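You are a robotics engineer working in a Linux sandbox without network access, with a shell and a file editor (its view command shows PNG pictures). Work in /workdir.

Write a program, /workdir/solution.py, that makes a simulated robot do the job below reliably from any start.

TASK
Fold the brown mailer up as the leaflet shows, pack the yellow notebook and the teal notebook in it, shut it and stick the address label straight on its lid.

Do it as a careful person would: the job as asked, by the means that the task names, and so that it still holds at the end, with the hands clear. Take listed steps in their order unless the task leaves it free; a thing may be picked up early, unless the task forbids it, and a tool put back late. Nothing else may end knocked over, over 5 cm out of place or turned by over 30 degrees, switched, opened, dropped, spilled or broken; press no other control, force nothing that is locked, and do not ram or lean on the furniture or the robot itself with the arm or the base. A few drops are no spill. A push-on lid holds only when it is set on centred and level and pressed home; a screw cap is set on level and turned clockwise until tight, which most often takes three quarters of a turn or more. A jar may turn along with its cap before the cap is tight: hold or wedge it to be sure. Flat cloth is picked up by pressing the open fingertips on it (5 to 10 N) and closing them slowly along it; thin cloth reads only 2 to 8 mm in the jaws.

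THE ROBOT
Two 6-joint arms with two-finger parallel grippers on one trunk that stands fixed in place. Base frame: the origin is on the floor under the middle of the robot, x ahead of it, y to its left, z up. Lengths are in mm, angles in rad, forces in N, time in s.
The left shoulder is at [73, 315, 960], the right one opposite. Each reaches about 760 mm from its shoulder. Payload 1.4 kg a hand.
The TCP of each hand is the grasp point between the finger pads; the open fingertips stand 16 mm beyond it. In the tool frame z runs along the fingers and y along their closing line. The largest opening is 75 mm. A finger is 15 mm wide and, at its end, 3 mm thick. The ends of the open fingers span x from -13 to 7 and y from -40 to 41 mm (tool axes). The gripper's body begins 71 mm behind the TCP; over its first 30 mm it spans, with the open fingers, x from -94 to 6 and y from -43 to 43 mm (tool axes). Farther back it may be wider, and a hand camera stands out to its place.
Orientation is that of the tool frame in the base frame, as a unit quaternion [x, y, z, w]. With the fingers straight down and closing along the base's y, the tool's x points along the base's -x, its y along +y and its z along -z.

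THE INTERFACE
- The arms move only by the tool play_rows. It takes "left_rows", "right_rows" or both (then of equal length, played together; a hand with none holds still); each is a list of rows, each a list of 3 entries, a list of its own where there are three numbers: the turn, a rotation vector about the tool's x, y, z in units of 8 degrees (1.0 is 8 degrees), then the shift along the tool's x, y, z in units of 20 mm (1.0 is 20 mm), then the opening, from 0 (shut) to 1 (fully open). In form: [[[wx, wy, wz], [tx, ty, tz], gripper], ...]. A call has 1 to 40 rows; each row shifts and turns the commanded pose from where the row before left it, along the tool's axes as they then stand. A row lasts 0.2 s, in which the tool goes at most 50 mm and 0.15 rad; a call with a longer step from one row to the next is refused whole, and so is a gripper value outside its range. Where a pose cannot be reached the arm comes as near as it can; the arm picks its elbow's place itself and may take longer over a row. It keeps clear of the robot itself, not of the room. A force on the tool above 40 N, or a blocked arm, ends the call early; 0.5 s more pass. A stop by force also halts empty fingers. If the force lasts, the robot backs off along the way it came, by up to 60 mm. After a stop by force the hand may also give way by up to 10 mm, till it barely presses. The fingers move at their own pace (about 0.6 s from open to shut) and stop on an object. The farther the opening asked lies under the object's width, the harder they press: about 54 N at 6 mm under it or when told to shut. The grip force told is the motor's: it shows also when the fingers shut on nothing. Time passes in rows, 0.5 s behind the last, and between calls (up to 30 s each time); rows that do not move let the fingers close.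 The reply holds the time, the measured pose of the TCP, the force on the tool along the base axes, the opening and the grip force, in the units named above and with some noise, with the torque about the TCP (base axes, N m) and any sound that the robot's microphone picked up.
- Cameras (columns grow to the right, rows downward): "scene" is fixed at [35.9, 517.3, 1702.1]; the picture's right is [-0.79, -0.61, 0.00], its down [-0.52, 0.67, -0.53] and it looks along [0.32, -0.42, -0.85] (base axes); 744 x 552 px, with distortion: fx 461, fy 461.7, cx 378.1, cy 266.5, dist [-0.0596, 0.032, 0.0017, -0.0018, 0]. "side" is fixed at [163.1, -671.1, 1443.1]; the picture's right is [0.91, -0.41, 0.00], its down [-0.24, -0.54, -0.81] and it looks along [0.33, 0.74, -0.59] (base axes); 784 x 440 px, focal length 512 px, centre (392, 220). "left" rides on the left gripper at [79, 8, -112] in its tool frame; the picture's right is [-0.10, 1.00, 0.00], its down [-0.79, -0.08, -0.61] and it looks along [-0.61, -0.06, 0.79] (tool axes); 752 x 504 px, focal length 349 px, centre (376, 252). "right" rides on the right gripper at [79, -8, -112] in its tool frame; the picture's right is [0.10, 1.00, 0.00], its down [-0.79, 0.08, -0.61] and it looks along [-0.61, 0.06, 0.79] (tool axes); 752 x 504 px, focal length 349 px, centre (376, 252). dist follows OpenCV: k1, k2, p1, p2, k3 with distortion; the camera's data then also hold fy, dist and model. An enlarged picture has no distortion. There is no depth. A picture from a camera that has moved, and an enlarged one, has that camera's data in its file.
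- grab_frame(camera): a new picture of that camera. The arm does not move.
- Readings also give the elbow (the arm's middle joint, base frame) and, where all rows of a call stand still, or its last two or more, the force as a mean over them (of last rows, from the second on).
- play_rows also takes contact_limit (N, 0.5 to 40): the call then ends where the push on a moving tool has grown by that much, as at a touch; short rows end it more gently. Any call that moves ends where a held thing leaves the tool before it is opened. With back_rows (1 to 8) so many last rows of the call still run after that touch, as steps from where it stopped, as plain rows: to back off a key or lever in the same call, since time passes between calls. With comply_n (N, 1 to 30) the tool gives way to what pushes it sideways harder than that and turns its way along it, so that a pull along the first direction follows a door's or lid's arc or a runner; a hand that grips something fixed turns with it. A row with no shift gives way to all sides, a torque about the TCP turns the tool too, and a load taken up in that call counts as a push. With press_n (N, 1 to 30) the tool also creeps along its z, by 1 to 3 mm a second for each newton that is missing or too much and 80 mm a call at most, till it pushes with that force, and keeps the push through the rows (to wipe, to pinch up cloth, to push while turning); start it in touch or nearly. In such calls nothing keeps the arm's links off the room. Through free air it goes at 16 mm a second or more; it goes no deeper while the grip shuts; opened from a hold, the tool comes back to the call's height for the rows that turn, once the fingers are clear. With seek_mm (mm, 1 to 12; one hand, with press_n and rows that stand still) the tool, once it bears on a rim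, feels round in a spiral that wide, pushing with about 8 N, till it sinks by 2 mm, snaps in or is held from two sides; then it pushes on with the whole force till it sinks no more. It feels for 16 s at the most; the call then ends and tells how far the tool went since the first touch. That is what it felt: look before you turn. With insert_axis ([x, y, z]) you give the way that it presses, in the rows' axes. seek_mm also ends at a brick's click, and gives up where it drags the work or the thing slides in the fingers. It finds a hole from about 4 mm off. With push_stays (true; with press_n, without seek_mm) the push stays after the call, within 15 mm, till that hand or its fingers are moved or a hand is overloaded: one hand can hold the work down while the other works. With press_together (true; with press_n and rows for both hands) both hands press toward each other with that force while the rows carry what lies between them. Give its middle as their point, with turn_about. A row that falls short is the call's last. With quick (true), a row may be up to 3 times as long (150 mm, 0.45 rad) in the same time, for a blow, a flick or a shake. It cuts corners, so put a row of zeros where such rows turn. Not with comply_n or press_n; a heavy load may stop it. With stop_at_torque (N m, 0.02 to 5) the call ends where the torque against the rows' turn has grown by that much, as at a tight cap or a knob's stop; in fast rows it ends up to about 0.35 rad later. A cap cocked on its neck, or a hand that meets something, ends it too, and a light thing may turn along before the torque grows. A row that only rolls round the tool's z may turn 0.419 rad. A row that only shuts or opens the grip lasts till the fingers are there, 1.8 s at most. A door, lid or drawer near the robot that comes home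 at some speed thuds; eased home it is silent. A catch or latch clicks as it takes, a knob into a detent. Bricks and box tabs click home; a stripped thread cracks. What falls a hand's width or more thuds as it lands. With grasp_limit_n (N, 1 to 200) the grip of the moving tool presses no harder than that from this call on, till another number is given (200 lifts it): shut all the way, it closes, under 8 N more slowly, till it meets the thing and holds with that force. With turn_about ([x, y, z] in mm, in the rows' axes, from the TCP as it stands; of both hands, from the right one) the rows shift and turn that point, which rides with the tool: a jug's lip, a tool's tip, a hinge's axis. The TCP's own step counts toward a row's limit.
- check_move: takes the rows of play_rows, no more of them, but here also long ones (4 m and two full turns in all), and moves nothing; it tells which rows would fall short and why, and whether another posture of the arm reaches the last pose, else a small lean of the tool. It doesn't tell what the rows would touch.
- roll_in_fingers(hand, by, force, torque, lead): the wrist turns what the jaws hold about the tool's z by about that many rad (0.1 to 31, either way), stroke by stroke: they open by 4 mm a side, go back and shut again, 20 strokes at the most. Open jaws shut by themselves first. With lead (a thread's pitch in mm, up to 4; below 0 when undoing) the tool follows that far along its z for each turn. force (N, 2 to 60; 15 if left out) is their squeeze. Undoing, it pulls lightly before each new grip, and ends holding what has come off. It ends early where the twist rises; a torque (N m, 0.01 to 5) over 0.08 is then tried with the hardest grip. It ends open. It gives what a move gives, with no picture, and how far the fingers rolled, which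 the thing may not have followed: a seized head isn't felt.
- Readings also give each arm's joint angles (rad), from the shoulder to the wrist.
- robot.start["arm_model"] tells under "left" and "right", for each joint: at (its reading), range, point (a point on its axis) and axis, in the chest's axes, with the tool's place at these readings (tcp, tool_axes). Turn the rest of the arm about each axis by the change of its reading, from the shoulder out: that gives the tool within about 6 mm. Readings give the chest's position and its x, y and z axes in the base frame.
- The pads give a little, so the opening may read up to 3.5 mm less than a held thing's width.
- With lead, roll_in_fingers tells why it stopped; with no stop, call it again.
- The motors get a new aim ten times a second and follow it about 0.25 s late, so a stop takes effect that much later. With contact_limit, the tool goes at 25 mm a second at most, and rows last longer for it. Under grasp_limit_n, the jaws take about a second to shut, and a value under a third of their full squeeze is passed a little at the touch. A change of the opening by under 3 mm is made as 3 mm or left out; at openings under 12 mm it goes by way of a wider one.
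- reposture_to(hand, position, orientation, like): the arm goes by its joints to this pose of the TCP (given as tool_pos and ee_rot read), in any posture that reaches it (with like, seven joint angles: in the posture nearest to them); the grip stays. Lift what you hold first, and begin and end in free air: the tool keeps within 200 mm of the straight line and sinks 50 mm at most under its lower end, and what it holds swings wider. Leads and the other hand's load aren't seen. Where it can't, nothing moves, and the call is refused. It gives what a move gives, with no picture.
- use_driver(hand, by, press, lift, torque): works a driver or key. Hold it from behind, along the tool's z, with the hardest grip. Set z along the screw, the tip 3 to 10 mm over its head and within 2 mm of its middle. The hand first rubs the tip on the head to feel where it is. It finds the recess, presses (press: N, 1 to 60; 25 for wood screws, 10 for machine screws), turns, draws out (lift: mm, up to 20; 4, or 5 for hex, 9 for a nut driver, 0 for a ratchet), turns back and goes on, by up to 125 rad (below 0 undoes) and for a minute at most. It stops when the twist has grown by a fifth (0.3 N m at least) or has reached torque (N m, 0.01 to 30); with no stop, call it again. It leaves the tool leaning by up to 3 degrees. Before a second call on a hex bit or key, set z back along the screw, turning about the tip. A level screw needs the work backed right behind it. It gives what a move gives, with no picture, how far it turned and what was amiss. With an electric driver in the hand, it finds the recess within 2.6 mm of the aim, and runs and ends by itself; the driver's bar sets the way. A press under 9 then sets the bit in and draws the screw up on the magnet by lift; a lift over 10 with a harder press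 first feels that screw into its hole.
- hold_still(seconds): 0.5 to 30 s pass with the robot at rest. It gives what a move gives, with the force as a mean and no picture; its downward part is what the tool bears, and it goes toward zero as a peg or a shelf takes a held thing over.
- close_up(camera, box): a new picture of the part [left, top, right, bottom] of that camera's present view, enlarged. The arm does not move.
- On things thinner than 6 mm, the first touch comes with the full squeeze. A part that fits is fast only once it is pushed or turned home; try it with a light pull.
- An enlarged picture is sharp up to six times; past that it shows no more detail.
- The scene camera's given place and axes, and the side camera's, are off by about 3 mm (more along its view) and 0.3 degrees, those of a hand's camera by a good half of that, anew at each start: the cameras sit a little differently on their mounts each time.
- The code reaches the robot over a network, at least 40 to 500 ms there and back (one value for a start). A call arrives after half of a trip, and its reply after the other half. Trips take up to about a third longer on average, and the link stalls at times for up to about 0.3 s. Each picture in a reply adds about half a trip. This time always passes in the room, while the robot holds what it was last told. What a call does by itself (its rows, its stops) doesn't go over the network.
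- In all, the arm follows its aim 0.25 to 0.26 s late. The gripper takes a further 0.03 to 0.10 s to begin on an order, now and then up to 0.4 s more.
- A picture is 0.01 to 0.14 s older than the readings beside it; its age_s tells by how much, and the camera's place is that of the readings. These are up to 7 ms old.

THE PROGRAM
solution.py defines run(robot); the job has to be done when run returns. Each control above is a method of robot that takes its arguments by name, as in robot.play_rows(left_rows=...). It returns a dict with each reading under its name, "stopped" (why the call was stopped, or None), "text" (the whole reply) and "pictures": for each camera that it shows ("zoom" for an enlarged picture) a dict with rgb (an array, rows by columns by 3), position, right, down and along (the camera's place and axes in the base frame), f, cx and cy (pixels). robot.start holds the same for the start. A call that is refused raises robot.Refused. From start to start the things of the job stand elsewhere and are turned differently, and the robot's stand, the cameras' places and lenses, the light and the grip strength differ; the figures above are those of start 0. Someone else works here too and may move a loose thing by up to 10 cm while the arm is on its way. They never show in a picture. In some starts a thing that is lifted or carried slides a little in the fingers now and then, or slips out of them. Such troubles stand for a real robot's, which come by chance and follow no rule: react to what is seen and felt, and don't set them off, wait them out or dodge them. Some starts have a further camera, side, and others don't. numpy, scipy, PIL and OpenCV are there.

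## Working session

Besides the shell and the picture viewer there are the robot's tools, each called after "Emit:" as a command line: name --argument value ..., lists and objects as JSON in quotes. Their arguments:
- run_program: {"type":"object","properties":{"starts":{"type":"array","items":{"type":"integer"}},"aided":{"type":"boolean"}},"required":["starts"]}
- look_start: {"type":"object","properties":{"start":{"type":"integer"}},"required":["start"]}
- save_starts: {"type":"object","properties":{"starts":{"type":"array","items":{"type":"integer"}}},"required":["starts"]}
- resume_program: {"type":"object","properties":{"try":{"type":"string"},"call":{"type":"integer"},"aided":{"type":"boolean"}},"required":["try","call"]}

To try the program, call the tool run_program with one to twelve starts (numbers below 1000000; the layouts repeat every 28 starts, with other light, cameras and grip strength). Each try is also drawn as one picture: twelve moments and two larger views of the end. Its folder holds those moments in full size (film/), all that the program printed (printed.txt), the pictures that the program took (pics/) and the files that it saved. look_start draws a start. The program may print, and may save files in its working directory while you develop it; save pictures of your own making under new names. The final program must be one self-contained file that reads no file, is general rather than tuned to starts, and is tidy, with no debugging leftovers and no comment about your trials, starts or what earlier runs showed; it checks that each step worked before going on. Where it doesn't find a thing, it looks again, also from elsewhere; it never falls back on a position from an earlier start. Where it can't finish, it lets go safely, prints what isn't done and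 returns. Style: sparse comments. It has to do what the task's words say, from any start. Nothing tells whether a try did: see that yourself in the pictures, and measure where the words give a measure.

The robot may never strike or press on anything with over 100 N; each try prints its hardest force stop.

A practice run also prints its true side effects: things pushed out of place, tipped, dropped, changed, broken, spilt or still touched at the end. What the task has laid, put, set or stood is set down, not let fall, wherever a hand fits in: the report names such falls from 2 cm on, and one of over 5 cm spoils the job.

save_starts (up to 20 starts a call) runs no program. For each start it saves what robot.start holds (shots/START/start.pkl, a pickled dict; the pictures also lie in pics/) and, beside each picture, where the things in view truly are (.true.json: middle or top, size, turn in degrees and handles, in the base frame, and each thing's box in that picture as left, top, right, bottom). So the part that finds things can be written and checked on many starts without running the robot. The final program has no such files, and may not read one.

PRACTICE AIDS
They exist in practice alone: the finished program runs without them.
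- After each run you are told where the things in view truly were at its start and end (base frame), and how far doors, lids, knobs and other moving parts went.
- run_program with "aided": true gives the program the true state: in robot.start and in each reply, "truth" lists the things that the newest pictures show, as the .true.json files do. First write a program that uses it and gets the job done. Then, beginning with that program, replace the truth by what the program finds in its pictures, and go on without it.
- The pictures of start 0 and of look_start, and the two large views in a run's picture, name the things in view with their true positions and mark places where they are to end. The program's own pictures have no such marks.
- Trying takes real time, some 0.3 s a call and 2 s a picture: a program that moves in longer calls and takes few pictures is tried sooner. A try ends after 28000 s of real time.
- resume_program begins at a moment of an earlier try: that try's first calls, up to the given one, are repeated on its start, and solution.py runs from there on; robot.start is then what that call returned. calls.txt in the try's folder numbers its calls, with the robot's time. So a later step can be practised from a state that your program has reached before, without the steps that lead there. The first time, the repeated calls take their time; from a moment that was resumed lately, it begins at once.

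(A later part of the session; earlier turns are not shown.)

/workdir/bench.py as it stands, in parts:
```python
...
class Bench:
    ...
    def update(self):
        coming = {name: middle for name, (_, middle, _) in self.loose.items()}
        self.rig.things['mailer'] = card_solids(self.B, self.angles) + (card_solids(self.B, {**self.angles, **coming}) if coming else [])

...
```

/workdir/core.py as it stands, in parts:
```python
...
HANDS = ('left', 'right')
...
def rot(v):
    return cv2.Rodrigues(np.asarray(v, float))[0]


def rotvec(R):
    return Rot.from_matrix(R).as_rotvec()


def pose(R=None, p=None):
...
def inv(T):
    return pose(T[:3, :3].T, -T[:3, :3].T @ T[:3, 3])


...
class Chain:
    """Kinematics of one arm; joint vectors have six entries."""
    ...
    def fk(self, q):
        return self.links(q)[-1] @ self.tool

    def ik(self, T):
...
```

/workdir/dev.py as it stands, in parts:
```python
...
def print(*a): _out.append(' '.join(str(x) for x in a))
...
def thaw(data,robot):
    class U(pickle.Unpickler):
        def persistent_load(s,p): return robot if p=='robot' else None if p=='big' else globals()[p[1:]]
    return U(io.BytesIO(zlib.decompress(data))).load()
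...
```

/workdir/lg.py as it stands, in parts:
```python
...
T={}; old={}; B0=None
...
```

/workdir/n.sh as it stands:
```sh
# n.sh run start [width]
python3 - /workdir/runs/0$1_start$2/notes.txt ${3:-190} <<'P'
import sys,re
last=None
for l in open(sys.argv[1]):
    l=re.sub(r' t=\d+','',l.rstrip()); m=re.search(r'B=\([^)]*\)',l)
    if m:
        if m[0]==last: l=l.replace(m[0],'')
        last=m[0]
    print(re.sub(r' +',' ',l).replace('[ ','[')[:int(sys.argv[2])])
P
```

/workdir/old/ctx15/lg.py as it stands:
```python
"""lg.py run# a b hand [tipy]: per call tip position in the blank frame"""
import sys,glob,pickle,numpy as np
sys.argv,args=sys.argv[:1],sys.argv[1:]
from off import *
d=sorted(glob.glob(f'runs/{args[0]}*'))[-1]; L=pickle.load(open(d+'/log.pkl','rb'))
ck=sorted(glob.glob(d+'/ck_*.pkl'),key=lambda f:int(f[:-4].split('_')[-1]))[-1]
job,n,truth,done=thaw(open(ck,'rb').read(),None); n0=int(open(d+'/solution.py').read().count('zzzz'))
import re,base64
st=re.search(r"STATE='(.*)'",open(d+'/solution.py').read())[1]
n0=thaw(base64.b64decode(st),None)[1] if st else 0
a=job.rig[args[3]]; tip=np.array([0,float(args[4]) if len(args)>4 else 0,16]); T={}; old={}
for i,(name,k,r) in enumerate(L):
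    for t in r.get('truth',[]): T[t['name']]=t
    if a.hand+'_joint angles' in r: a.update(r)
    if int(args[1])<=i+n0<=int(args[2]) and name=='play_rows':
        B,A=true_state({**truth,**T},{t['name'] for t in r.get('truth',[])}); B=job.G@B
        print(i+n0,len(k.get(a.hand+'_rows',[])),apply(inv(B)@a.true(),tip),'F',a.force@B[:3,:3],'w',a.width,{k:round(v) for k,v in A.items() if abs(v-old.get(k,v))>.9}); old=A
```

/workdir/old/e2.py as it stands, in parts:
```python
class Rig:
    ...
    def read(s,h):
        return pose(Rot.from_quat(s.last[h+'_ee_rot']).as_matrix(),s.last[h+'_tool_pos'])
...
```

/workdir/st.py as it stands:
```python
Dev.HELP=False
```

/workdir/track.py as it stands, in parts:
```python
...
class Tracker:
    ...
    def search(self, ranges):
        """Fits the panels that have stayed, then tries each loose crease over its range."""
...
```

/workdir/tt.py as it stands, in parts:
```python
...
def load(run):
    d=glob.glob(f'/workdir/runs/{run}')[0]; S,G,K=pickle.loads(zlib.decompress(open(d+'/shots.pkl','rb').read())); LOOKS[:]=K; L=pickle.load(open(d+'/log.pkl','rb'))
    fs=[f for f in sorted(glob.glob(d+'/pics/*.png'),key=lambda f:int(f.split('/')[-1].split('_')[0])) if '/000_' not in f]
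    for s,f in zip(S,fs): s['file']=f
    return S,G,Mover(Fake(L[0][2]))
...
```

```bash
cd /workdir && bash n.sh 71 18 230 2>/dev/null | grep -v '^cal\|^found\|^sweep' | sed -n 1,90p
```

```text
== find the things 0 #0 real=0 cpu=1
blank 1.7911885 [455.7 239.6]
G [-4.9 1.1] -0.0
Trying again to find the things: the label is not in sight.
== find the things 1 #78 real=157 cpu=21
G [-4.9 1.1] -0.0
look q=0.94 n=452 lesc err: #98 B=(453.5,234.6,-157.0)
rim 250.5 depth 669.1058124682548 694.1058124682548
== lift the front wall 0 #99 real=203 cpu=25
settle [454.2 234.3 -157. ] 10281 -> [415 180 170] 42 224
glance 52/54
dragged 2.0 to [415. 180. 170.] #104 B=(416.3,176.0,176.5) |l e=[1.4 -1.5 -0.2] F=[4.1 1.1 -11.6] w=75
look q=0.87 n=339 lesi err: x+1.1 #108 B=(416.1,175.2,176.4)
settle [417.2 176. 176.6] 58 -> [415 180 170] 38 227
dragged 1.0 to [415. 180. 170.] #112 B=(411.9,182.3,168.9) |l e=[5.4 -2.4 -0.1] F=[3.9 1.7 -10.2] w=75
look q=0.89 n=363 lesi err: x+1.1 #116 
settle [413. 182.6 169.1] 37 -> None 21 229
fit left [-50. 0. 28.] 20.0
pinched 9.7 #120 B=(411.9,184.1,168.9) front=40 |l e=[1.1 1.3 -3.3] F=[-0.7 1.6 -19. ] w=57
look q=0.88 n=427 risi err: #125 B=(411.9,182.4,169.0) front=15
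== fold the back wall 0 #126 real=327 cpu=37
settle [412.7 181.9 169.1] 37 -> None 27 68
fit left [-16.3 -32.8 95.3 52.1 2.7] 20.0
glance 91/98
pried #135 B=(411.9,183.1,168.9) lid=5 back=5 |r e=[-0.7 -4.1 0.1] F=[0. -6.1 1.3] w=75
pried #139 lid=0 back=-0 tuck=1 |r e=[-5.9 -23.9 3.1] F=[0.3 -0. -0.2] w=75
look q=0.89 n=460 risi err: #144 
pried #148 B=(411.9,183.5,169.1) lid=6 back=5 |r e=[-0.4 -4. 1.3] F=[-0.2 -6.7 -0.3] w=75
pried #152 B=(411.9,184.0,168.9) lid=18 back=22 tuck=3 |r e=[-0.3 -3.6 -0.7] F=[0.2 -3.2 -0.7] w=75
look q=0.91 n=418 risc err: #157 B=(411.9,183.7,169.1) lid=5 back=6 tuck=1
under #159 |r e=[0.2 3.3 -0.6] F=[0.1 -0.7 0. ] w=0 |l e=[1.7 -4.5 -5.6] F=[0.6 2.7 -16. ] w=0
slid #165 lid=12 back=122 |r e=[-0.1 -15.9 10.6] F=[-0.1 -0.2 -3.6] w=0
over #173 bearR=-27 |r e=[-0. -7.6 12.4] F=[-1. -4.5 -11.4] w=0 |l e=[1.8 -4.7 -5.8] F=[0.5 2.7 -15.9] w=0
look q=0.86 n=448 lesc err: #180 B=(412.0,183.7,169.1) bearR=-12 lid=7 back=87 bearL=-12
== fold the front wall 0 #181 real=508 cpu=45
settle [411.8 183. 169.1] 37 -> None 27 237
fit right [52.8 8.5 204.7 22.2 1.7] 14.5
resync right 52 [0. 6.4 1.9]
glance 88/91 x+3.0 y-2.0 back-4.3
 [186] stopped in r .. ow 1 (right hand): the arm was blocked (hand on something outside); the commanded pose is now the measured one
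Trying again to fold the front wall: stopped in row 1 (right hand): the arm was blocked (hand on something outside); the commanded pose is now the measured one.
resync left 3 [-3.3 0.8 -3.3]
resync right 1 [4.2 3.1 5.5]
look q=0.93 n=379 lesc err: x+1.1 y-1.5 #196 B=(413.6,179.8,169.8) back=82
== fold the front wall 1 #196 real=566 cpu=61
settle [414.7 178.3 169.7] 42 -> None 32 377
fit right [56.9 4. 214.6 18.7 -2.3] 14.7
resync right 2 [-0.8 2.1 3.7]
 [200] stopped in r .. w 14 (right hand): the arm was blocked (hand on something outside); the commanded pose is now the measured one
Trying again to fold the front wall: stopped in row 14 (right hand): the arm was blocked (hand on something outside); the commanded pose is now the measured one.
resync left 3 [-0.7 -0.7 -1.8]
resync right 1 [3.3 1.7 5. ]
look q=0.86 n=414 lesc err: #210 B=(413.5,176.9,170.0) back=80
== fold the front wall 2 #210 real=622 cpu=77
settle [414. 176.9 170.2] 48 -> [415 180 170] 37 402
resync left 1 [33.5 -25.8 37.7]
 [213] stopped in r .. ol passed its limit at 63 N (the readings are from after the stop); the commanded pose is now the measured one
Trying again to fold the front wall: stopped in row 4 (left hand): the force on the tool passed its limit at 63 N (the readings are from after the stop); the commanded pose is now the measured one.
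resync left 1 [-0.7 -1.8 5.5]
resync left 2 [-1.8 -0.4 2.2]
look q=0.61 n=427 lesc err: x+0.9 back+34.6 lid-44.7 tuck+8.4 bearR-5.4 wingR-2.6 #222 B=(397.1,179.8,170.9) bearR=-4 front=13 outerR=1 lid=54 back=42 bearL=-4 tuck=2
== fold the front wall 3 #222 real=671 cpu=95
settle [398. 179.1 170.8] 86 -> [415 180 170] 37 402
resync left 3 [3.1 -3.6 1.5]
dragged 0.0 to [415. 180. 170.] #226 B=(417.2,179.1,170.0) back=45 |l e=[-1. 1.4 -1.1] F=[-4.3 -0.8 -10.2] w=75
resync left 4 [0. -1.7 6.7]
look q=0.75 n=371 lesc err: x-3.7 y-3.8 front+9.1 back+8.1 lid-11.5 tuck+9.5 outerR+4.5 wingR+4.8 outerL+4.9 wingL+3.2 #230 B=(419.2,178.7,169.8)
settle [415.6 175. 170.1] 60 -> [415 180 170] 37 407
dragged 0.0 to [415. 180. 170.] #233 B=(419.4,179.7,169.7) lid=52 |l e=[1. 0.6 -0.7] F=[1. -4.3 -10.8] w=75
look q=0.81 n=360 lesc err: x-1.1 back+3.1 lid-5.7 tuck+9.7 outerR+5.1 wingR+4.1 wingL+3.8 #237 B=(419.2,179.9,169.9)
settle [418.1 179.4 169.9] 38 -> None 22 409
resync left 7 [5.2 3.4 2.8]
fit right [47.1 15.9 206.2 25.4 22.5] 20.0
resync right 2 [2.2 0.3 0.6]
 [243] stopped in r .. ow 1 (right hand): the arm was blocked (hand on something outside); the commanded pose is now the measured one
Trying again to fold the front wall: stopped in row 1 (right hand): the arm was blocked (hand on something outside); the commanded pose is now the measured one.
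resync left 3 [-1.1 -2.2 0.4]
resync right 1 [3.8 1.3 5.8]
look q=0.87 n=434 lesc err: y-0.9 lid-3.7 tuck+7.6 wingR+2.5 wingL+4.9 #253 B=(419.4,178.7,169.7)
== fold the front wall 4 #253 real=777 cpu=117
settle [419.8 177.8 170. ] 42 -> None 32 366
fit right [59.3 6.9 214.7 22.5 18.1] 20.0
resync right 2 [-4.8 1.3 -2.3]
 [259] stopped in r .. ow 1 (right hand): the arm was blocked (hand on something outside); the commanded pose is now the measured one
Trying again to fold the front wall: stopped in row 1 (right hand): the arm was blocked (hand on something outside); the commanded pose is now the measured one.
resync left 3 [0.2 1.8 -2. ]
resync right 1 [2. 1.8 5.1]
look q=0.90 n=371 lesc err: #269 B=(420.9,175.3,170.1)
STUCK could not fold the front wall
```

```bash
cd /workdir && python lg.py 071_start18 181 200; python - <<'P'
import sys,pickle,glob
sys.argv=sys.argv[:1]
from off import *
L=pickle.load(open('/workdir/runs/071_start18/log.pkl','rb'))
job=thaw(open('runs/071_start18/ck_2_181.pkl','rb').read(),None)[0]
a=job.rig['right']; cmd=a.cmd.copy()
for i in range(182,187):
    n,k,r=L[i]
    if 'right_rows' in k:
        for w,t,g in k['right_rows']:
            cmd=cmd@pose(rot(np.radians(8)*np.array(w)),20*np.array(t))
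        a.update(r)
        print(i,len(k['right_rows']),'cmd',cmd[:3,3].round(1),'read',a.read[:3,3].round(1),'dq',(a.ik(cmd)[0]-a.q).round(3),'q',a.q.round(2),r['right_wrist_force'],r['stopped'], np.linalg.norm(rotvec(cmd[:3,:3].T@a.read[:3,:3])).round(3))
P
```

```text
181 t=420.9  | M [-0. -0. -0.] yaw169 t0  
182 t=432.7 l15 [ -38.7 -148.2   69.5] z[-0.2  0.3 -0.9] x[ 1.   0.1 -0.2] F[3. 3. 1.] w0  | M [-0. -0. -0.] yaw169 t0  
183 t=444.3 r35 [51.7  7.4 33.2] z[-0.3 -0.2 -0.9] x[ 0.9 -0.  -0.3] F[0. 1. 0.] w0  | M [-2.  1. -0.] yaw169 t0 lid=8 back=83 
185 t=447.8 r14 [57.7 15.7 -4.7] z[-0.3 -0.1 -0.9] x[ 0.9  0.  -0.3] F[ 2. -1. 26.] w0  | M [-2.  1. -0.] yaw169 t0 back=82 
186 t=448.6 r4 [54.9  9.9  3.3] z[-0.3 -0.2 -0.9] x[ 0.9  0.  -0.3] F[-0.  1.  3.] w0  | M [-2.  1. -0.] yaw169 t0  stopped in row 1 (right hand): the arm was blocked (hand on something outside); the commanded pose is now the measured one
187 t=449.8 l3 [ -39.6 -148.2   69.1] z[-0.2  0.3 -0.9] x[ 1.   0.1 -0.2] F[ 2.  1. -1.] w22  | M [-2.  1. -0.] yaw169 t0  
188 t=451.6 l6 [ -38.5 -148.   138. ] z[-0.2  0.3 -0.9] x[ 1.   0.1 -0.2] F[ 1. -1. -1.] w22  | M [-2.  1. -0.] yaw169 t0  
189 t=452.7 r3 [54.2  7.3  6.5] z[-0.3 -0.2 -0.9] x[ 0.9 -0.  -0.3] F[1. 5. 1.] w22  | M [-2.  3. -0.] yaw170 t0  
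190 t=454.5 r6 [56.1 12.9 65.1] z[-0.3 -0.1 -0.9] x[ 0.9  0.  -0.3] F[-2. -3. -1.] w22  | M [-2.  3. -0.] yaw170 t0  
191 t=456.9 l9 [ 153.6 -160.2  229.8] z[-0.3 -0.1 -1. ] x[ 0.9  0.2 -0.3] F[-3. -1.  1.] w22  | M [-2.  3. -0.] yaw170 t0  
192 t=467.8 r40 [  5.8 562.1 238.6] z[-0.3 -0.  -1. ] x[ 0.9  0.2 -0.3] F[-1. -1.  2.] w22  | M [-2.  3. -0.] yaw170 t0  
193 t=468.6 r1 [  5.8 562.1 238.6] z[-0.3 -0.  -1. ] x[ 0.9  0.2 -0.3] F[-1. -1.  1.] w22  | M [-2.  3. -0.] yaw170 t0  
194 t=469.6 r2 [  8.7 567.3 233.5] z[-0.3 -0.1 -1. ] x[ 0.9  0.2 -0.3] F[-3. -1.  2.] w22  | M [-2.  3. -0.] yaw170 t0  
197 t=486.2 l11 [ -43.8 -146.6   72.7] z[-0.2  0.3 -0.9] x[ 1.   0.1 -0.2] F[-4. -2.  0.] w0  | M [-2.  3. -0.] yaw170 t0  
198 t=496.1 r40 [50.4 10.5 37.3] z[-0.3 -0.2 -0.9] x[ 1.  -0.1 -0.3] F[ 1.  2. -0.] w0  | M [-2.  3. -0.] yaw170 t0  
199 t=497.3 r3 [51.1 13.2 33.1] z[-0.3 -0.2 -0.9] x[ 1.  -0.1 -0.3] F[ 2.  4. -1.] w0  | M [-2.  3. -0.] yaw170 t0  
200 t=501.2 r14 [52.3 15.3  3.3] z[-0.3 -0.2 -0.9] x[ 1.  -0.1 -0.2] F[0. 3. 5.] w0  | M [-2.  3. -0.] yaw170 t0 back=80 stopped in row 14 (right hand): the arm was blocked (hand on something outside); the commanded pose is now the measured one
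183 35 cmd [353.3 187.9 814.3] read [353.9 192.8 818.1] dq [-0. -0.  0.  0. -0.  0.] q [1.  1.2 0.7 1.  1.8 1.1] [-0.5, -1.0, 0.5] None 0.02
185 14 cmd [291.8  91.8 668.4] read [347.5 186.5 780. ] dq [-0.   0.2  0.1  0.1 -0.  -0. ] q [1.  1.2 0.8 0.9 1.8 1.1] [-1.4, 0.8, 25.6] None 0.425
186 4 cmd [302.1 131.3 679.1] read [351.2 191.4 788.5] dq [ 0.   0.2  0.1  0.1 -0.  -0. ] q [1.  1.2 0.8 0.9 1.8 1.1] [-0.1, -1.3, 2.8] stopped in row 1 (right hand): the arm was blocked (hand on something outside); the commanded pose is now the measured one 0.308
```

```bash
cd /workdir && cat > blk.py <<'P'
import sys,pickle,glob,re
sys.argv=sys.argv[:1]
from off import *
rows=[]
for d in sorted(glob.glob('runs/0[67]*_start*')):
    if int(d[5:8])<66: continue
    try: L=pickle.load(open(d+'/log.pkl','rb'))
    except Exception: continue
    if L[0][2]['t']>1: continue
    C={h:Chain(h) for h in HANDS}; fk=lambda h,r:C[h].fk(np.delete(r[h+'_joint angles'],2))
    cmd={h:fk(h,L[0][2]) for h in HANDS}; last=L[0][2]
    for i,(n,k,r) in enumerate(L[1:],1):
        if n!='play_rows': continue
        st=r['stopped']; m=re.search(r'row (\d+)',st or '')
        for h in HANDS:
            if h+'_rows' not in k: continue
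            R=k[h+'_rows'][:int(m[1])] if m else k[h+'_rows']
            for w,t,g in R: cmd[h]=cmd[h]@pose(rot(np.radians(8)*np.array(w)),20*np.array(t))
            T=fk(h,last if st and m and int(m[1])<3 else r); D=inv(T)@cmd[h]
            rows.append((d[5:],i,h,len(R),np.linalg.norm(D[:3,3]),np.linalg.norm(rotvec(D[:3,:3])),'blocked' in (st or ''),np.array(r[h+'_wrist_force'])))
        if st: cmd={h:fk(h,r) for h in HANDS}
        last=r
for r in rows:
    if r[6]: print('BLK',r[0],r[1],r[2],r[3],round(r[4]),round(r[5],3))
ok=sorted([r for r in rows if not r[6]],key=lambda r:-r[5])
for r in ok[:25]: print(r[0],r[1],r[2],r[3],round(r[4]),round(r[5],3),r[7])
print()
for r in sorted(ok,key=lambda r:-r[4])[:12]: print(r[0],r[1],r[2],r[3],round(r[4]),round(r[5],3),r[7])
P
python blk.py
```

```text
BLK 066_start13 194 left 14 177 0.491
BLK 071_start18 186 right 1 144 0.386
BLK 071_start18 200 right 14 159 0.424
BLK 071_start18 243 right 1 143 0.388
BLK 071_start18 259 right 1 133 0.344
071_start13 246 right 17 205 1.409 [2.4 2.6 3.7]
071_start13 244 right 40 235 1.322 [-1.1 -1.7  0.3]
071_start13 257 right 21 103 1.319 [ 0.1 -0.2  1.8]
071_start13 245 right 5 234 1.317 [-0.3 -0.9  0.1]
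071_start13 262 right 10 148 1.315 [-0.5 -3.   0.4]
071_start13 255 right 6 142 1.309 [-0.6 -2.1 -3. ]
071_start13 264 right 38 127 1.308 [1.1 0.  0.8]
071_start13 256 right 14 266 1.307 [1.9 0.5 0.9]
071_start13 266 right 22 207 1.304 [-0.2 -0.8 -1.5]
071_start13 254 right 3 208 1.304 [0.4 0.9 0.6]
071_start13 248 right 13 101 1.302 [1.2 1.  0. ]
071_start13 249 right 4 100 1.3 [ 0.9  1.5 -0.1]
071_start13 251 right 27 203 1.274 [ 1.   0.8 -0.9]
070_start27 111 right 13 325 0.96 [ 3.4 -0.1 19.5]
070_start27 112 right 2 317 0.934 [ 5.6 -0.6 17.2]
070_start27 284 right 6 246 0.774 [-0.7 -5.7  5.7]
070_start27 282 right 5 246 0.766 [-2.2 -7.   5.9]
070_start27 283 right 5 253 0.766 [ 0.7 -3.9 10.3]
070_start27 285 right 5 250 0.766 [-1.1 -9.6 10.6]
070_start27 290 right 13 235 0.747 [ 0.5  1.  15. ]
070_start27 261 right 13 241 0.743 [ 0.5  2.8 14.4]
070_start27 75 right 40 267 0.737 [4.5 2.3 8.1]
070_start27 281 right 5 244 0.737 [-1.8 -3.9  1.2]
070_start27 156 right 11 255 0.716 [ 3.  -1.4 -3.4]
070_start27 280 right 4 244 0.712 [ 0.5  0.7 -6.3]

070_start27 61 right 22 379 0.689 [-0.7  0.4  0.2]
070_start27 63 right 28 326 0.703 [ 1.6 -0.3 -0.1]
070_start27 111 right 13 325 0.96 [ 3.4 -0.1 19.5]
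070_start27 112 right 2 317 0.934 [ 5.6 -0.6 17.2]
070_start27 241 right 5 292 0.697 [-0.8 -3.2  1. ]
070_start27 99 right 1 288 0.662 [ 2.7 -2.  21.4]
070_start27 98 right 10 288 0.662 [-0.9 -2.6 22. ]
070_start27 168 right 4 285 0.691 [ 2.  -0.6  0.4]
070_start27 97 right 13 283 0.704 [-2.5 -0.5  0.3]
070_start27 240 right 8 282 0.695 [0.1 1.  0.3]
070_start27 228 right 6 282 0.687 [ 0.7 -0.1  6.8]
070_start27 232 right 4 281 0.69 [ 0.7 -0.2  6.1]
```

```bash
cd /workdir && sed -i "s/        if st: cmd={h:fk(h,r) for h in HANDS}/        if st or 'out of reach' in r['text']: break/" blk.py && sed -i "s/if int(d\[5:8\])<66/if int(d[5:8])<60/" blk.py && python blk.py
```

```text
BLK 063_start1 62 left 11 11 0.239
BLK 063_start12 120 left 17 53 0.502
BLK 063_start13 64 left 10 47 0.424
BLK 066_start13 194 left 14 177 0.491
BLK 071_start18 186 right 1 144 0.386
071_start13 244 right 40 235 1.322 [-1.1 -1.7  0.3]
070_start27 45 right 40 215 0.704 [ 2.4 -2.6 -2.8]
071_start18 185 right 14 157 0.426 [-1.4  0.8 25.6]
066_start12 166 left 14 143 0.421 [ 0.2  1.3 17.2]
066_start20 149 left 14 150 0.417 [ 2.1 -4.2 24.7]
071_start10 185 right 14 137 0.417 [ 0.9  4.5 26.1]
071_start20 145 left 14 144 0.406 [-1.6  2.3 25.2]
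071_start10 223 right 14 133 0.39 [-0.7 -1.  25.9]
070_start12 155 left 14 135 0.383 [ 1.2 -1.2 26. ]
071_start20 195 left 12 114 0.378 [-3.3 -0.1 20.7]
066_start20 187 left 12 116 0.376 [-0.8  1.3 19.4]
071_start27 323 right 12 121 0.374 [-1.1  0.3 17.3]
066_start21 387 right 14 127 0.367 [-0.9 -0.5 16.5]
066_start0 161 right 14 133 0.366 [-0.4 -2.9 26. ]
070_start12 194 left 12 107 0.362 [-2.2  0.5 19.9]
070_start13 186 left 12 114 0.358 [-1.7  0.6 21. ]
071_start27 229 left 12 104 0.356 [ 0.4 -0.7 18.4]
071_start27 486 left 11 109 0.35 [ 1.3 -0.4 13. ]
071_start26 172 left 14 126 0.348 [ 1.3 -0.4 27. ]
070_start12 430 left 11 106 0.339 [ 0.6 -0.2 14.8]
070_start21 230 left 12 98 0.337 [-2.   0.8 22.4]
071_start27 165 left 14 123 0.337 [-1.7  2.4 24.1]
071_start20 482 left 11 103 0.333 [-2.9  0.7 16.6]
070_start21 130 left 13 92 0.332 [-1.2  0.5 24.3]
066_start0 106 left 13 79 0.33 [ 0.3  2.3 20.5]

071_start13 244 right 40 235 1.322 [-1.1 -1.7  0.3]
070_start27 45 right 40 215 0.704 [ 2.4 -2.6 -2.8]
071_start18 185 right 14 157 0.426 [-1.4  0.8 25.6]
066_start20 149 left 14 150 0.417 [ 2.1 -4.2 24.7]
071_start20 145 left 14 144 0.406 [-1.6  2.3 25.2]
066_start12 166 left 14 143 0.421 [ 0.2  1.3 17.2]
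071_start10 185 right 14 137 0.417 [ 0.9  4.5 26.1]
070_start12 155 left 14 135 0.383 [ 1.2 -1.2 26. ]
066_start0 161 right 14 133 0.366 [-0.4 -2.9 26. ]
071_start10 223 right 14 133 0.39 [-0.7 -1.  25.9]
066_start21 387 right 14 127 0.367 [-0.9 -0.5 16.5]
071_start26 172 left 14 126 0.348 [ 1.3 -0.4 27. ]
```

```bash
cd /workdir && bash n.sh 71 26 230 2>/dev/null | grep -v '^cal\|^found\|^sweep' | sed -n '/fold the front wall 0/,$p' | head -110
```

```text
== fold the front wall 0 #161 real=617 cpu=48
settle [420.7 -79.1 28.8] 57 -> [430 -60 30] 47 402
glance 73/80
dragged 0.0 to [430. -60. 30.] #165 B=(434.3,-59.1,31.2) back=85 bearR=-14 |r e=[-0.7 -1. -2. ] F=[3.5 2.1 -9.7] w=75
look q=0.85 n=596 risc err: #169 B=(434.2,-58.9,31.3)
settle [434.7 -58.3 31.1] 48 -> None 35 404
fit left [67.2 0.2 219.6 20. 2.1] 20.0
touch #175 B=(434.3,-58.9,31.3) front=14 |r e=[-5. 1. -2.1] F=[-0.2 4.3 -0.9] w=0 |l e=[-1.3 4.5 -5. ] F=[0.2 -4. -24.1] w=0
over #189 fearL=-16 front=142 fearR=-16 |r e=[-1.1 1. 4.9] F=[0.4 3.6 -9.8] w=0 |l e=[-0.8 5.1 -5.1] F=[-0.1 -4.1 -24.3] w=0
look q=0.88 n=543 risc err: #196 B=(433.2,-55.3,33.3) fearL=-4 front=84 fearR=-4 back=84
== lift a side flap 0 #197 real=751 cpu=68
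settle [433.8 -55. 33.4] 31104 -> [370 45 300] 66 330
fit left [5.8 -10.5 -9.8 21.3] 20.0
fit right [0. 0. 0. 12.] 20.0
glance 67/68
gripped #201 B=(433.1,-55.9,33.9) front=96 back=82 |r e=[-3.2 -1.1 -4.2] F=[-0. 0.3 2. ] w=3
look q=0.93 n=608 risc err: y+1.6 #207 B=(369.5,39.5,-59.7) front=84
settle [369.6 41.1 -59.7] 54 -> None 41 331
fit right [35. 10. 37.] 20.0
pinched 0.1 #211 B=(369.5,39.8,-59.7) |r e=[-0. -3.3 -6.3] F=[-3.1 -0.3 -18.9] w=55
look q=0.90 n=592 risc unsure err: y+1.1 #216 B=(368.5,41.3,-59.8)
look q=0.92 n=768 riscle unsure err: #217 
== lift a side flap 1 #217 real=840 cpu=87
settle [368.6 40.4 -59.8] 64 -> None 54 178
fit right [35. 10. 37.] 20.0
pinched 7.8 #221 B=(368.8,41.1,-60.1) topR=7 innerR=45 |r e=[-5.3 -6.3 -4.9] F=[-1.6 0.6 -19.3] w=61
look q=0.94 n=572 lesc unsure err: y-1.0 #226 B=(368.5,42.6,-60.0) topR=1 innerR=19
look q=0.94 n=714 lescri unsure err: #227 
== fold a side wall 0 #228 real=895 cpu=101
settle [368. 42.2 -59.8] 63 -> None 53 161
fit right [140. 32.9 214.5 0.2] 20.0
fit right [113.2 20.5 214.6 0.3] 20.0
fit left [-64.2 -27.7 43.4 24.5 311.3] 12.8
glance 129/134 x+1.8 y-1.0
ear #236 B=(368.4,42.2,-60.0) back=78 bearR=141 |r e=[-0.5 1.3 3.8] F=[-0.5 0.7 -0.2] w=0
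ear #240 B=(368.6,42.2,-59.9) front=82 fearR=150 bearR=82 |r e=[3.2 -6.3 0.1] F=[-1. -0.2 -0.6] w=0
look q=0.91 n=495 risc err: y+2.0 #244 B=(368.4,42.1,-60.1) front=80 fearR=88
fit right [113.4 8.2 262.8] 20.0
straight #246 B=(373.3,46.9,-56.1) front=91 |r e=[0.3 13.4 2.4] F=[-0.1 1.6 1.1] w=0
fit right [100.5 32. 197.7] 20.0
straight #249 B=(373.4,47.0,-55.9) front=85 back=92 lid=11 |r e=[2.5 -1.2 -0.1] F=[-0.1 -1.1 0. ] w=0
look q=0.92 n=494 risc err: y+1.0 tuck-2.4 #253 B=(373.4,46.7,-56.1) back=88 lid=2
under #255 topR=0 |r e=[2.6 -3.8 -1.3] F=[-4.1 0.1 -1.2] w=0 |l e=[-6.7 -0.3 -4.6] F=[1.4 -0.7 -15.7] w=0
rolled #261 fearR=90 outerR=90 topR=16 innerR=89 bearR=90 |r e=[-1.6 -4.6 -1.5] F=[-0.7 0.7 -3.6] w=52
wiped #262 topR=12 innerR=138 |r e=[0.9 -4.5 -2.5] F=[-0.2 0.2 -0.7] w=28
tilt 0 0 #264 topR=24 innerR=134 |r e=[-5.5 -4. -3.8] F=[0.6 -1.5 3.7] w=22
tilt 0 -3 #265 B=(374.1,46.6,-55.8) topR=33 innerR=131 |r e=[-3.4 -2.6 -2.2] F=[0.4 -0.3 5.4] w=18
tilt 6 0 #266 B=(374.1,46.3,-55.8 z763 t1) front=86 topR=51 innerR=125 |r e=[-0.9 -4.5 -2.7] F=[0.8 0.8 0.7] w=12
tilt 12 5 #267 B=(374.4,46.1,-55.9 z763 t1) topR=59 innerR=120 |r e=[-1.1 -5.6 -3.4] F=[1.9 0.2 -2.4] w=12
tilt 12 12 #268 B=(374.4,46.1,-55.9) |r e=[-1.4 -7.6 -7.7] F=[1.6 -0.8 -8.3] w=12
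tilt 17 3 #269 B=(374.4,46.3,-55.9 z763 t1) topR=60 innerR=119 |r e=[-0.9 -4.2 -3.6] F=[2. -1.1 3.3] w=15
tilt 20 10 #270 B=(374.4,46.3,-55.9) |r e=[-2.4 -5.9 -7.1] F=[1.6 -2.4 -1.5] w=16
tilt 26 14 #271 |r e=[-2.6 -6.6 -7. ] F=[0.7 -2.2 -4.4] w=20
 [274] stopped in r .. ol passed its limit at 40 N (the readings are from after the stop); the commanded pose is now the measured one
Trying again to fold a side wall: stopped in row 4 (left hand): the force on the tool passed its limit at 40 N (the readings are from after the stop); the commanded pose is now the measured one.
resync right 1 [0.2 -2.2 -4.7]
resync left 3 [1.6 0.8 1.4]
look q=0.92 n=559 lesc unsure err: y-0.9 #284 B=(371.4,41.5,-57.9) front=85 fearR=84 back=85 outerR=43 topR=34 innerR=78 bearR=82
look q=0.92 n=682 lescri err: #285 
== fold a side wall 1 #285 real=1140 cpu=117
settle [371.3 41.8 -57.7] 54 -> None 44 198
fit left [-39.8 -24.5 57.9 26.3 302.3] 14.4
resync right 2 [-1.2 1.5 2.6]
rolled #293 B=(371.4,41.4,-58.0) fearR=88 back=84 outerR=64 bearR=85 |r e=[3.3 -9.3 -8.2] F=[-1.4 -0.7 -0.6] w=52
wiped #294 outerR=59 topR=30 innerR=90 |r e=[11.9 -9.7 23.4] F=[-1.9 13. -21.5] w=49
Trying again to fold a side wall: the inner wall does not go down.
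resync right 3 [0.8 1.8 -1.2]
look q=0.89 n=456 lesc unsure err: #304 B=(371.6,41.0,-57.9) outerR=52 innerR=78 bearR=83
look q=0.89 n=575 lescri err: innerL+1.9 #305 
== fold a side wall 2 #305 real=1222 cpu=135
settle [371.2 41.5 -57.7] 57 -> None 47 252
fit left [-70. -28.9 61.9 21.4 306.1] 13.2
rolled #312 B=(371.9,41.0,-57.7) outerR=66 topR=34 bearR=86 |r e=[2.3 -8.1 -5.4] F=[-1.2 1. -3.3] w=52
wiped #313 B=(372.1,41.0,-57.7) front=86 fearR=87 outerR=59 topR=29 innerR=93 bearR=85 |r e=[11. -7.1 27.4] F=[-1.8 14.1 -23.2] w=49
Trying again to fold a side wall: the inner wall does not go down.
look q=0.90 n=512 lesc unsure err: y-1.2 #323 B=(372.4,40.7,-57.3) front=85 back=86 outerR=52 innerR=78 bearR=84
look q=0.91 n=634 lescri err: #324 
== fold a side wall 3 #324 real=1292 cpu=145
settle [371.9 40.7 -57.4] 54 -> None 44 211
fit left [-68.5 -32.2 73.3 18.9 292.2] 13.8
rolled #331 B=(372.3,40.8,-57.3) fearR=88 outerR=63 topR=34 bearR=85 |r e=[3.7 -9.7 -7.2] F=[-1.2 0.7 -2.4] w=52
wiped #332 outerR=58 topR=31 innerR=90 |r e=[12.2 -9.4 25.3] F=[-1.8 13.6 -22.5] w=49
Trying again to fold a side wall: the inner wall does not go down.
look q=0.90 n=386 lesc unsure err: y-1.0 #342 B=(370.9,41.7,-57.3) back=84 outerR=52 innerR=78 bearR=83
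look q=0.90 n=507 lescri err: #343 
== fold a side wall 4 #343 real=1364 cpu=161
settle [370.4 41.9 -57.5] 56 -> None 46 239
fit left [-58.2 -30.2 67.2 20.8 297.2] 14.8
rolled #350 B=(371.3,41.5,-57.3) outerR=64 topR=34 bearR=87 |r e=[4.2 -9.6 -9.3] F=[-1. -0.5 -0.5] w=52
wiped #351 front=86 fearR=86 outerR=58 topR=30 innerR=92 |r e=[13.2 -9.9 22.2] F=[-2. 12.8 -21.2] w=49
Trying again to fold a side wall: the inner wall does not go down.
look q=0.90 n=526 lesc unsure err: y-1.0 #361 B=(370.0,42.2,-57.0) front=85 back=86 outerR=52 topR=28 innerR=78 bearR=84
look q=0.91 n=645 lescri err: #362 
STUCK could not fold a side wall
```

```bash
cd /workdir && for r in "71 20" "71 27" "70 12" "70 21" "66 0" "66 13" "66 20" "70 13" "70 27" "70 26"; do echo "--- $r"; bash n.sh $r 150 2>/dev/null | grep -E '^(== (lift|fold) a side|pinched|rolled|wiped #[0-9]+ .*(top|inner)|tilt|ridge|straight #|under #[0-9]+ .*(top|inner|outer))|click' | sed -n '/a side/,$p' | cut -c1-130 | head -34 | awk '!/^tilt/ || /top|inner/' | sed 's/|r e=.*//; s/|l e=.*//; s/B=([^)]*)//; s/real=.*//' | tr '\n' ';'; echo; done
```

```text
--- 71 20
== lift a side flap 0 #170 ;pinched 6.9 #184  topR=11 innerR=36 ;== fold a side wall 0 #191 ;straight #209  front=92 ;straight #212 lid=10 back=92 front=87 ;rolled #227 bearR=90 outerR=90 topR=65 innerR=40 fearR=90 ;wiped #228 topR=98 innerR=54 ;tilt 0 0 #230 topR=70 innerR=110 ;tilt 6 0 #232  topR=74 innerR=106 ; [233] heard: click .. heard: click, click;tilt 12 5 #233  topR=80 innerR=101 ;ridge #238  topR=85 innerR=94 ;== lift a side flap 0 #247 ;pinched 0.1 #261 ;== lift a side flap 1 #266 ;pinched 5.5 #270  innerL=30 topL=14 lid=-1 ;== fold a side wall 0 #277 ;rolled #311 bearL=90 innerL=32 topL=66 outerL=90 fearL=90 ;wiped #312 innerL=48 topL=99 outerL=90 ;tilt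 0 0 #314 innerL=72 topL=89 ;tilt 0 -3 #315 innerL=76 topL=86 ;tilt 6 0 #316  bearL=92 innerL=81 topL=82 outerL=91 fearL=92 ;tilt 12 5 #317  bearL=90 innerL=111 topL=69 fearL=90 ;tilt 17 3 #319 innerL=102 topL=78 ; [320] heard: click .. heard: click, click;tilt 20 10 #320 innerL=101 topL=80 ;ridge #325  innerL=99 outerL=90 ;
--- 71 27
== lift a side flap 0 #191 ;pinched 5.5 #208  topR=11 innerR=39 ;== fold a side wall 0 #215 ;straight #243  front=92 ;straight #246  lid=9 back=92 front=83 ;rolled #259 bearR=90 outerR=90 topR=52 innerR=44 fearR=90 ;wiped #260 front=86 topR=98 innerR=52 fearR=91 ;tilt 0 0 #262 front=84 topR=81 innerR=83 fearR=90 ;tilt 0 -3 #263  topR=69 innerR=111 ;tilt 6 0 #264 topR=74 innerR=106 ; [265] heard: click .. heard: click, click;tilt 12 5 #265 topR=80 innerR=100 ;ridge #270 front=88 outerR=90 innerR=99 ;== lift a side flap 0 #278 ;pinched 5.7 #302  lid=-0 topL=11 innerL=35 ;== fold a side wall 0 #309 ;rolled #344  bearL=90 outerL=90 topL=60 innerL=42 fearL=90 ;wiped #345 topL=99 innerL=54 ;tilt 0 0 #347 topL=70 innerL=110 ;tilt 6 0 #349 topL=74 innerL=107 ; [350] heard: click .. heard: click, click;tilt 12 5 #350 topL=80 innerL=100 ;ridge #355 outerL=90 topL=83 innerL=96 ;
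--- 70 12
== fold a side wall 0 #180 ;straight #208  front=92 ;straight #211  front=86 back=92 lid=10 ;rolled #236 front=84 fearR=90 outerR=90 topR=80 innerR=19 ;wiped #237  front=86 outerR=90 topR=98 innerR=52 ;tilt 0 0 #239 topR=78 innerR=88 ;tilt 0 -3 #240  topR=69 innerR=111 ;tilt 6 0 #241  outerR=90 topR=73 innerR=107 ; [242] heard: click .. heard: click, click;tilt 12 5 #242  topR=80 innerR=100 ;ridge #247  front=88 outerR=90 innerR=99 ;== fold a side wall 0 #255 ;under #295  outerL=9 ;rolled #301 outerL=90 topL=87 innerL=11 bearL=90 ;wiped #302 topL=99 innerL=52 ;tilt 0 0 #304 outerL=90 topL=80 innerL=87 ;tilt 0 -3 #305 topL=76 innerL=92 ;tilt 6 0 #306 outerL=90 topL=72 innerL=108 ; [307] heard: click .. heard: click, click;tilt 12 5 #307 topL=80 innerL=101 ;ridge #312 outerL=90 front=91 innerL=99 ;
--- 70 21
== fold a side wall 0 #217 ;straight #244  front=92 ;straight #247  front=87 back=92 lid=11 ;rolled #272 topR=92 innerR=10 ;wiped #273  topR=99 innerR=53 ;tilt 0 0 #275  topR=77 innerR=89 ;tilt 0 -3 #276 topR=70 innerR=110 ;tilt 6 0 #277  topR=74 innerR=107 ; [278] heard: click .. heard: click, click;tilt 12 5 #278 topR=80 innerR=100 ;ridge #283  front=88 topR=86 innerR=93 ;== fold a side wall 0 #290 ;rolled #336 topL=94 innerL=11 outerL=90 bearL=90 ;wiped #337 topL=99 innerL=55 ;tilt 0 0 #339  topL=70 innerL=110 ;tilt 6 0 #341 topL=74 innerL=106 ; [342] heard: click .. heard: click, click;tilt 12 5 #342 topL=80 innerL=101 ;ridge #347 topL=85 innerL=94 ;
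--- 66 0
== fold a side wall 0 #186 ;straight #213  front=92 ;straight #216  front=86 back=92 lid=10 ;rolled #242 innerR=12 topR=90 outerR=90 ;wiped #243 innerR=52 topR=98 front=86 ;tilt 0 0 #245  innerR=80 topR=83 ;tilt 0 -3 #246 innerR=85 topR=80 ;tilt 6 0 #247  innerR=110 topR=70 ;tilt 12 5 #248  innerR=101 topR=79 ; [249] heard: click .. heard: click, click;ridge #254 innerR=97 topR=82 front=88 ;== fold a side wall 0 #261 ;rolled #307 innerL=11 topL=88 outerL=90 bearL=90 ;wiped #308 innerL=52 topL=99 ;tilt 0 0 #310 innerL=91 topL=76 ;tilt 0 -3 #311 innerL=106 topL=74 ;tilt 6 0 #312 innerL=102 topL=78 ; [313] heard: click .. heard: click, click;tilt 12 5 #313 innerL=97 topL=83 ;ridge #318 innerL=96 outerL=90 ;
--- 66 13
== fold a side wall 0 #233 ;straight #260  front=92 ;straight #263  lid=10 back=92 front=85 ;rolled #301 bearR=91 innerR=13 topR=85 outerR=91 fearR=92 front=84 ;wiped #302 bearR=89 innerR=55 topR=98 outerR=89 fearR=90 front=86 ;tilt 0 0 #304 innerR=109 topR=69 outerR=90 front=85 ;tilt 0 -3 #305 topR=70 ;tilt 6 0 #306 innerR=106 topR=74 ; [307] heard: click .. heard: click, click;tilt 12 5 #307  innerR=100 topR=80 ;ridge #312 innerR=99 front=88 ;== fold a side wall 0 #320 ;rolled #366 bearL=90 outerL=90 topL=84 innerL=11 ;wiped #367  outerL=89 topL=98 innerL=51 ;tilt 0 0 #369 topL=82 innerL=81 ;tilt 0 -3 #370  topL=80 innerL=86 ;tilt 6 0 #371  bearL=92 outerL=91 topL=69 innerL=104 fearL=92 ;tilt 12 5 #372 bearL=90 topL=78 innerL=102 fearL=90 ; [374] heard: click .. heard: click, click;tilt 17 3 #374 topL=82 innerL=98 ;ridge #379 outerL=90 innerL=97 ;
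--- 66 20
== fold a side wall 0 #174 ;straight #201  front=92 ;straight #204  lid=10 back=92 front=85 ;rolled #229 front=81 bearR=102 outerR=92 topR=74 innerR=17 fearR=101 ;wiped #230 front=85 bearR=91 outerR=90 topR=92 innerR=60 fearR=91 ;tilt 0 0 #232 bearR=90 topR=71 innerR=109 fearR=90 ;tilt 6 0 #234  outerR=90 topR=73 innerR=107 ; [235] heard: click .. heard: click, click;tilt 12 5 #235  topR=80 innerR=101 ;ridge #240 front=88 innerR=100 ;== fold a side wall 0 #248 ;rolled #294 bearL=90 innerL=10 topL=92 outerL=90 ;wiped #295 innerL=53 topL=99 ;tilt 0 0 #297 innerL=90 topL=77 ;tilt 0 -3 #298  innerL=110 topL=70 ;tilt 6 0 #299  innerL=106 topL=74 ; [300] heard: click .. heard: click, click;tilt 12 5 #300  innerL=100 topL=80 ;ridge #305  innerL=99 outerL=90 ;
--- 70 13
== fold a side wall 0 #173 ;straight #200  front=92 ;straight #203  lid=10 back=92 front=86 ;rolled #228  bearR=90 innerR=12 topR=83 outerR=90 ;wiped #229 innerR=53 topR=98 ;tilt 0 0 #231  innerR=84 topR=82 outerR=90 ;tilt 0 -3 #232 innerR=88 topR=79 ;tilt 6 0 #233  innerR=110 topR=70 outerR=90 ; [234] heard: click .. heard: click, click;tilt 12 5 #234  innerR=100 topR=80 ;ridge #239 innerR=99 outerR=90 front=88 ;== fold a side wall 0 #247 ;rolled #306  ;ridge #320  fearL=-42 ;== fold a side wall 1 #328 ;== fold a side wall 2 #334 ;== fold a side wall 3 #340 ;== fold a side wall 4 #346 ;
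--- 70 27
== fold a side wall 0 #191 ;straight #219  front=92 ;straight #222  lid=9 back=92 front=84 ;rolled #247 bearR=92 front=71 outerR=91 topR=32 innerR=62 fearR=95 ;wiped #248  bearR=96 front=72 topR=24 innerR=82 fearR=94 ;tilt 0 0 #250  bearR=99 front=75 topR=18 innerR=105 fearR=92 ;tilt 0 -3 #251  topR=20 innerR=106 ;tilt 6 0 #252 bearR=98 front=77 topR=22 innerR=108 ;tilt 12 5 #253 bearR=95 topR=25 innerR=109 ;tilt 12 12 #254  bearR=90 front=78 innerR=113 fearR=91 ;tilt 17 3 #255 outerR=89 topR=30 innerR=114 fearR=89 ;tilt 20 10 #256 front=80 topR=31 innerR=116 ;ridge #261 bearR=86 front=84 outerR=42 topR=26 innerR=96 fearR=80 ;== fold a side wall 1 #269 ;rolled #276  bearR=87 front=81 outerR=77 topR=27 innerR=92 fearR=87 ;wiped #277 bearR=89 front=82 outerR=89 topR=33 innerR=118 fearR=89 ;tilt 0 0 #279 outerR=91 topR=57 innerR=122 ;tilt 0 -3 #280 topR=58 innerR=121 ;tilt 6 0 #281  outerL=1 topR=60 innerR=120 ;tilt 12 5 #282 topR=60 innerR=119 ;ridge #290  bearR=86 front=84 outerR=39 topR=37 innerR=85 fearR=78 ;== fold a side wall 2 #298 ;rolled #305  bearR=90 outerR=74 topR=40 innerR=82 fearR=87 ;wiped #306 bearR=88 front=85 topR=16 innerR=108 ;
--- 70 26
== fold a side wall 0 #223 ;straight #250  front=92 ;straight #253  front=86 back=92 lid=9 ;rolled #320 front=77 fearR=98 outerR=91 topR=54 innerR=45 ;wiped #321 front=79 fearR=92 back=86 topR=45 innerR=98 ;tilt 0 0 #323 front=82 fearR=90 topR=55 innerR=123 ;tilt 0 -3 #324 topR=58 innerR=121 ;tilt 6 0 #325 topR=60 innerR=120 ;tilt 12 5 #326  topR=63 innerR=117 ;tilt 17 3 #328 front=83 topR=68 innerR=112 ;tilt 20 10 #329 topR=69 innerR=111 ;ridge #334  front=87 fearR=86 outerR=40 topR=42 innerR=84 bearR=85 ;== fold a side wall 1 #345 ;rolled #362  front=85 fearR=86 outerR=65 ;wiped #363 fearR=84 outerR=56 topR=35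 innerR=87 ;tilt 0 0 #365  front=86 outerR=55 topR=36 innerR=86 ;tilt 6 0 #367  back=86 topR=38 innerR=84 ;tilt 12 5 #369  front=65 fearR=82 back=85 outerR=75 topR=28 innerR=24 bearR=87 ;tilt 17 3 #371  fearR=84 outerR=80 innerR=23 ;ridge #377  front=69 fearR=82 back=84 outerR=-0 topR=43 innerR=60 bearR=84 ;
```

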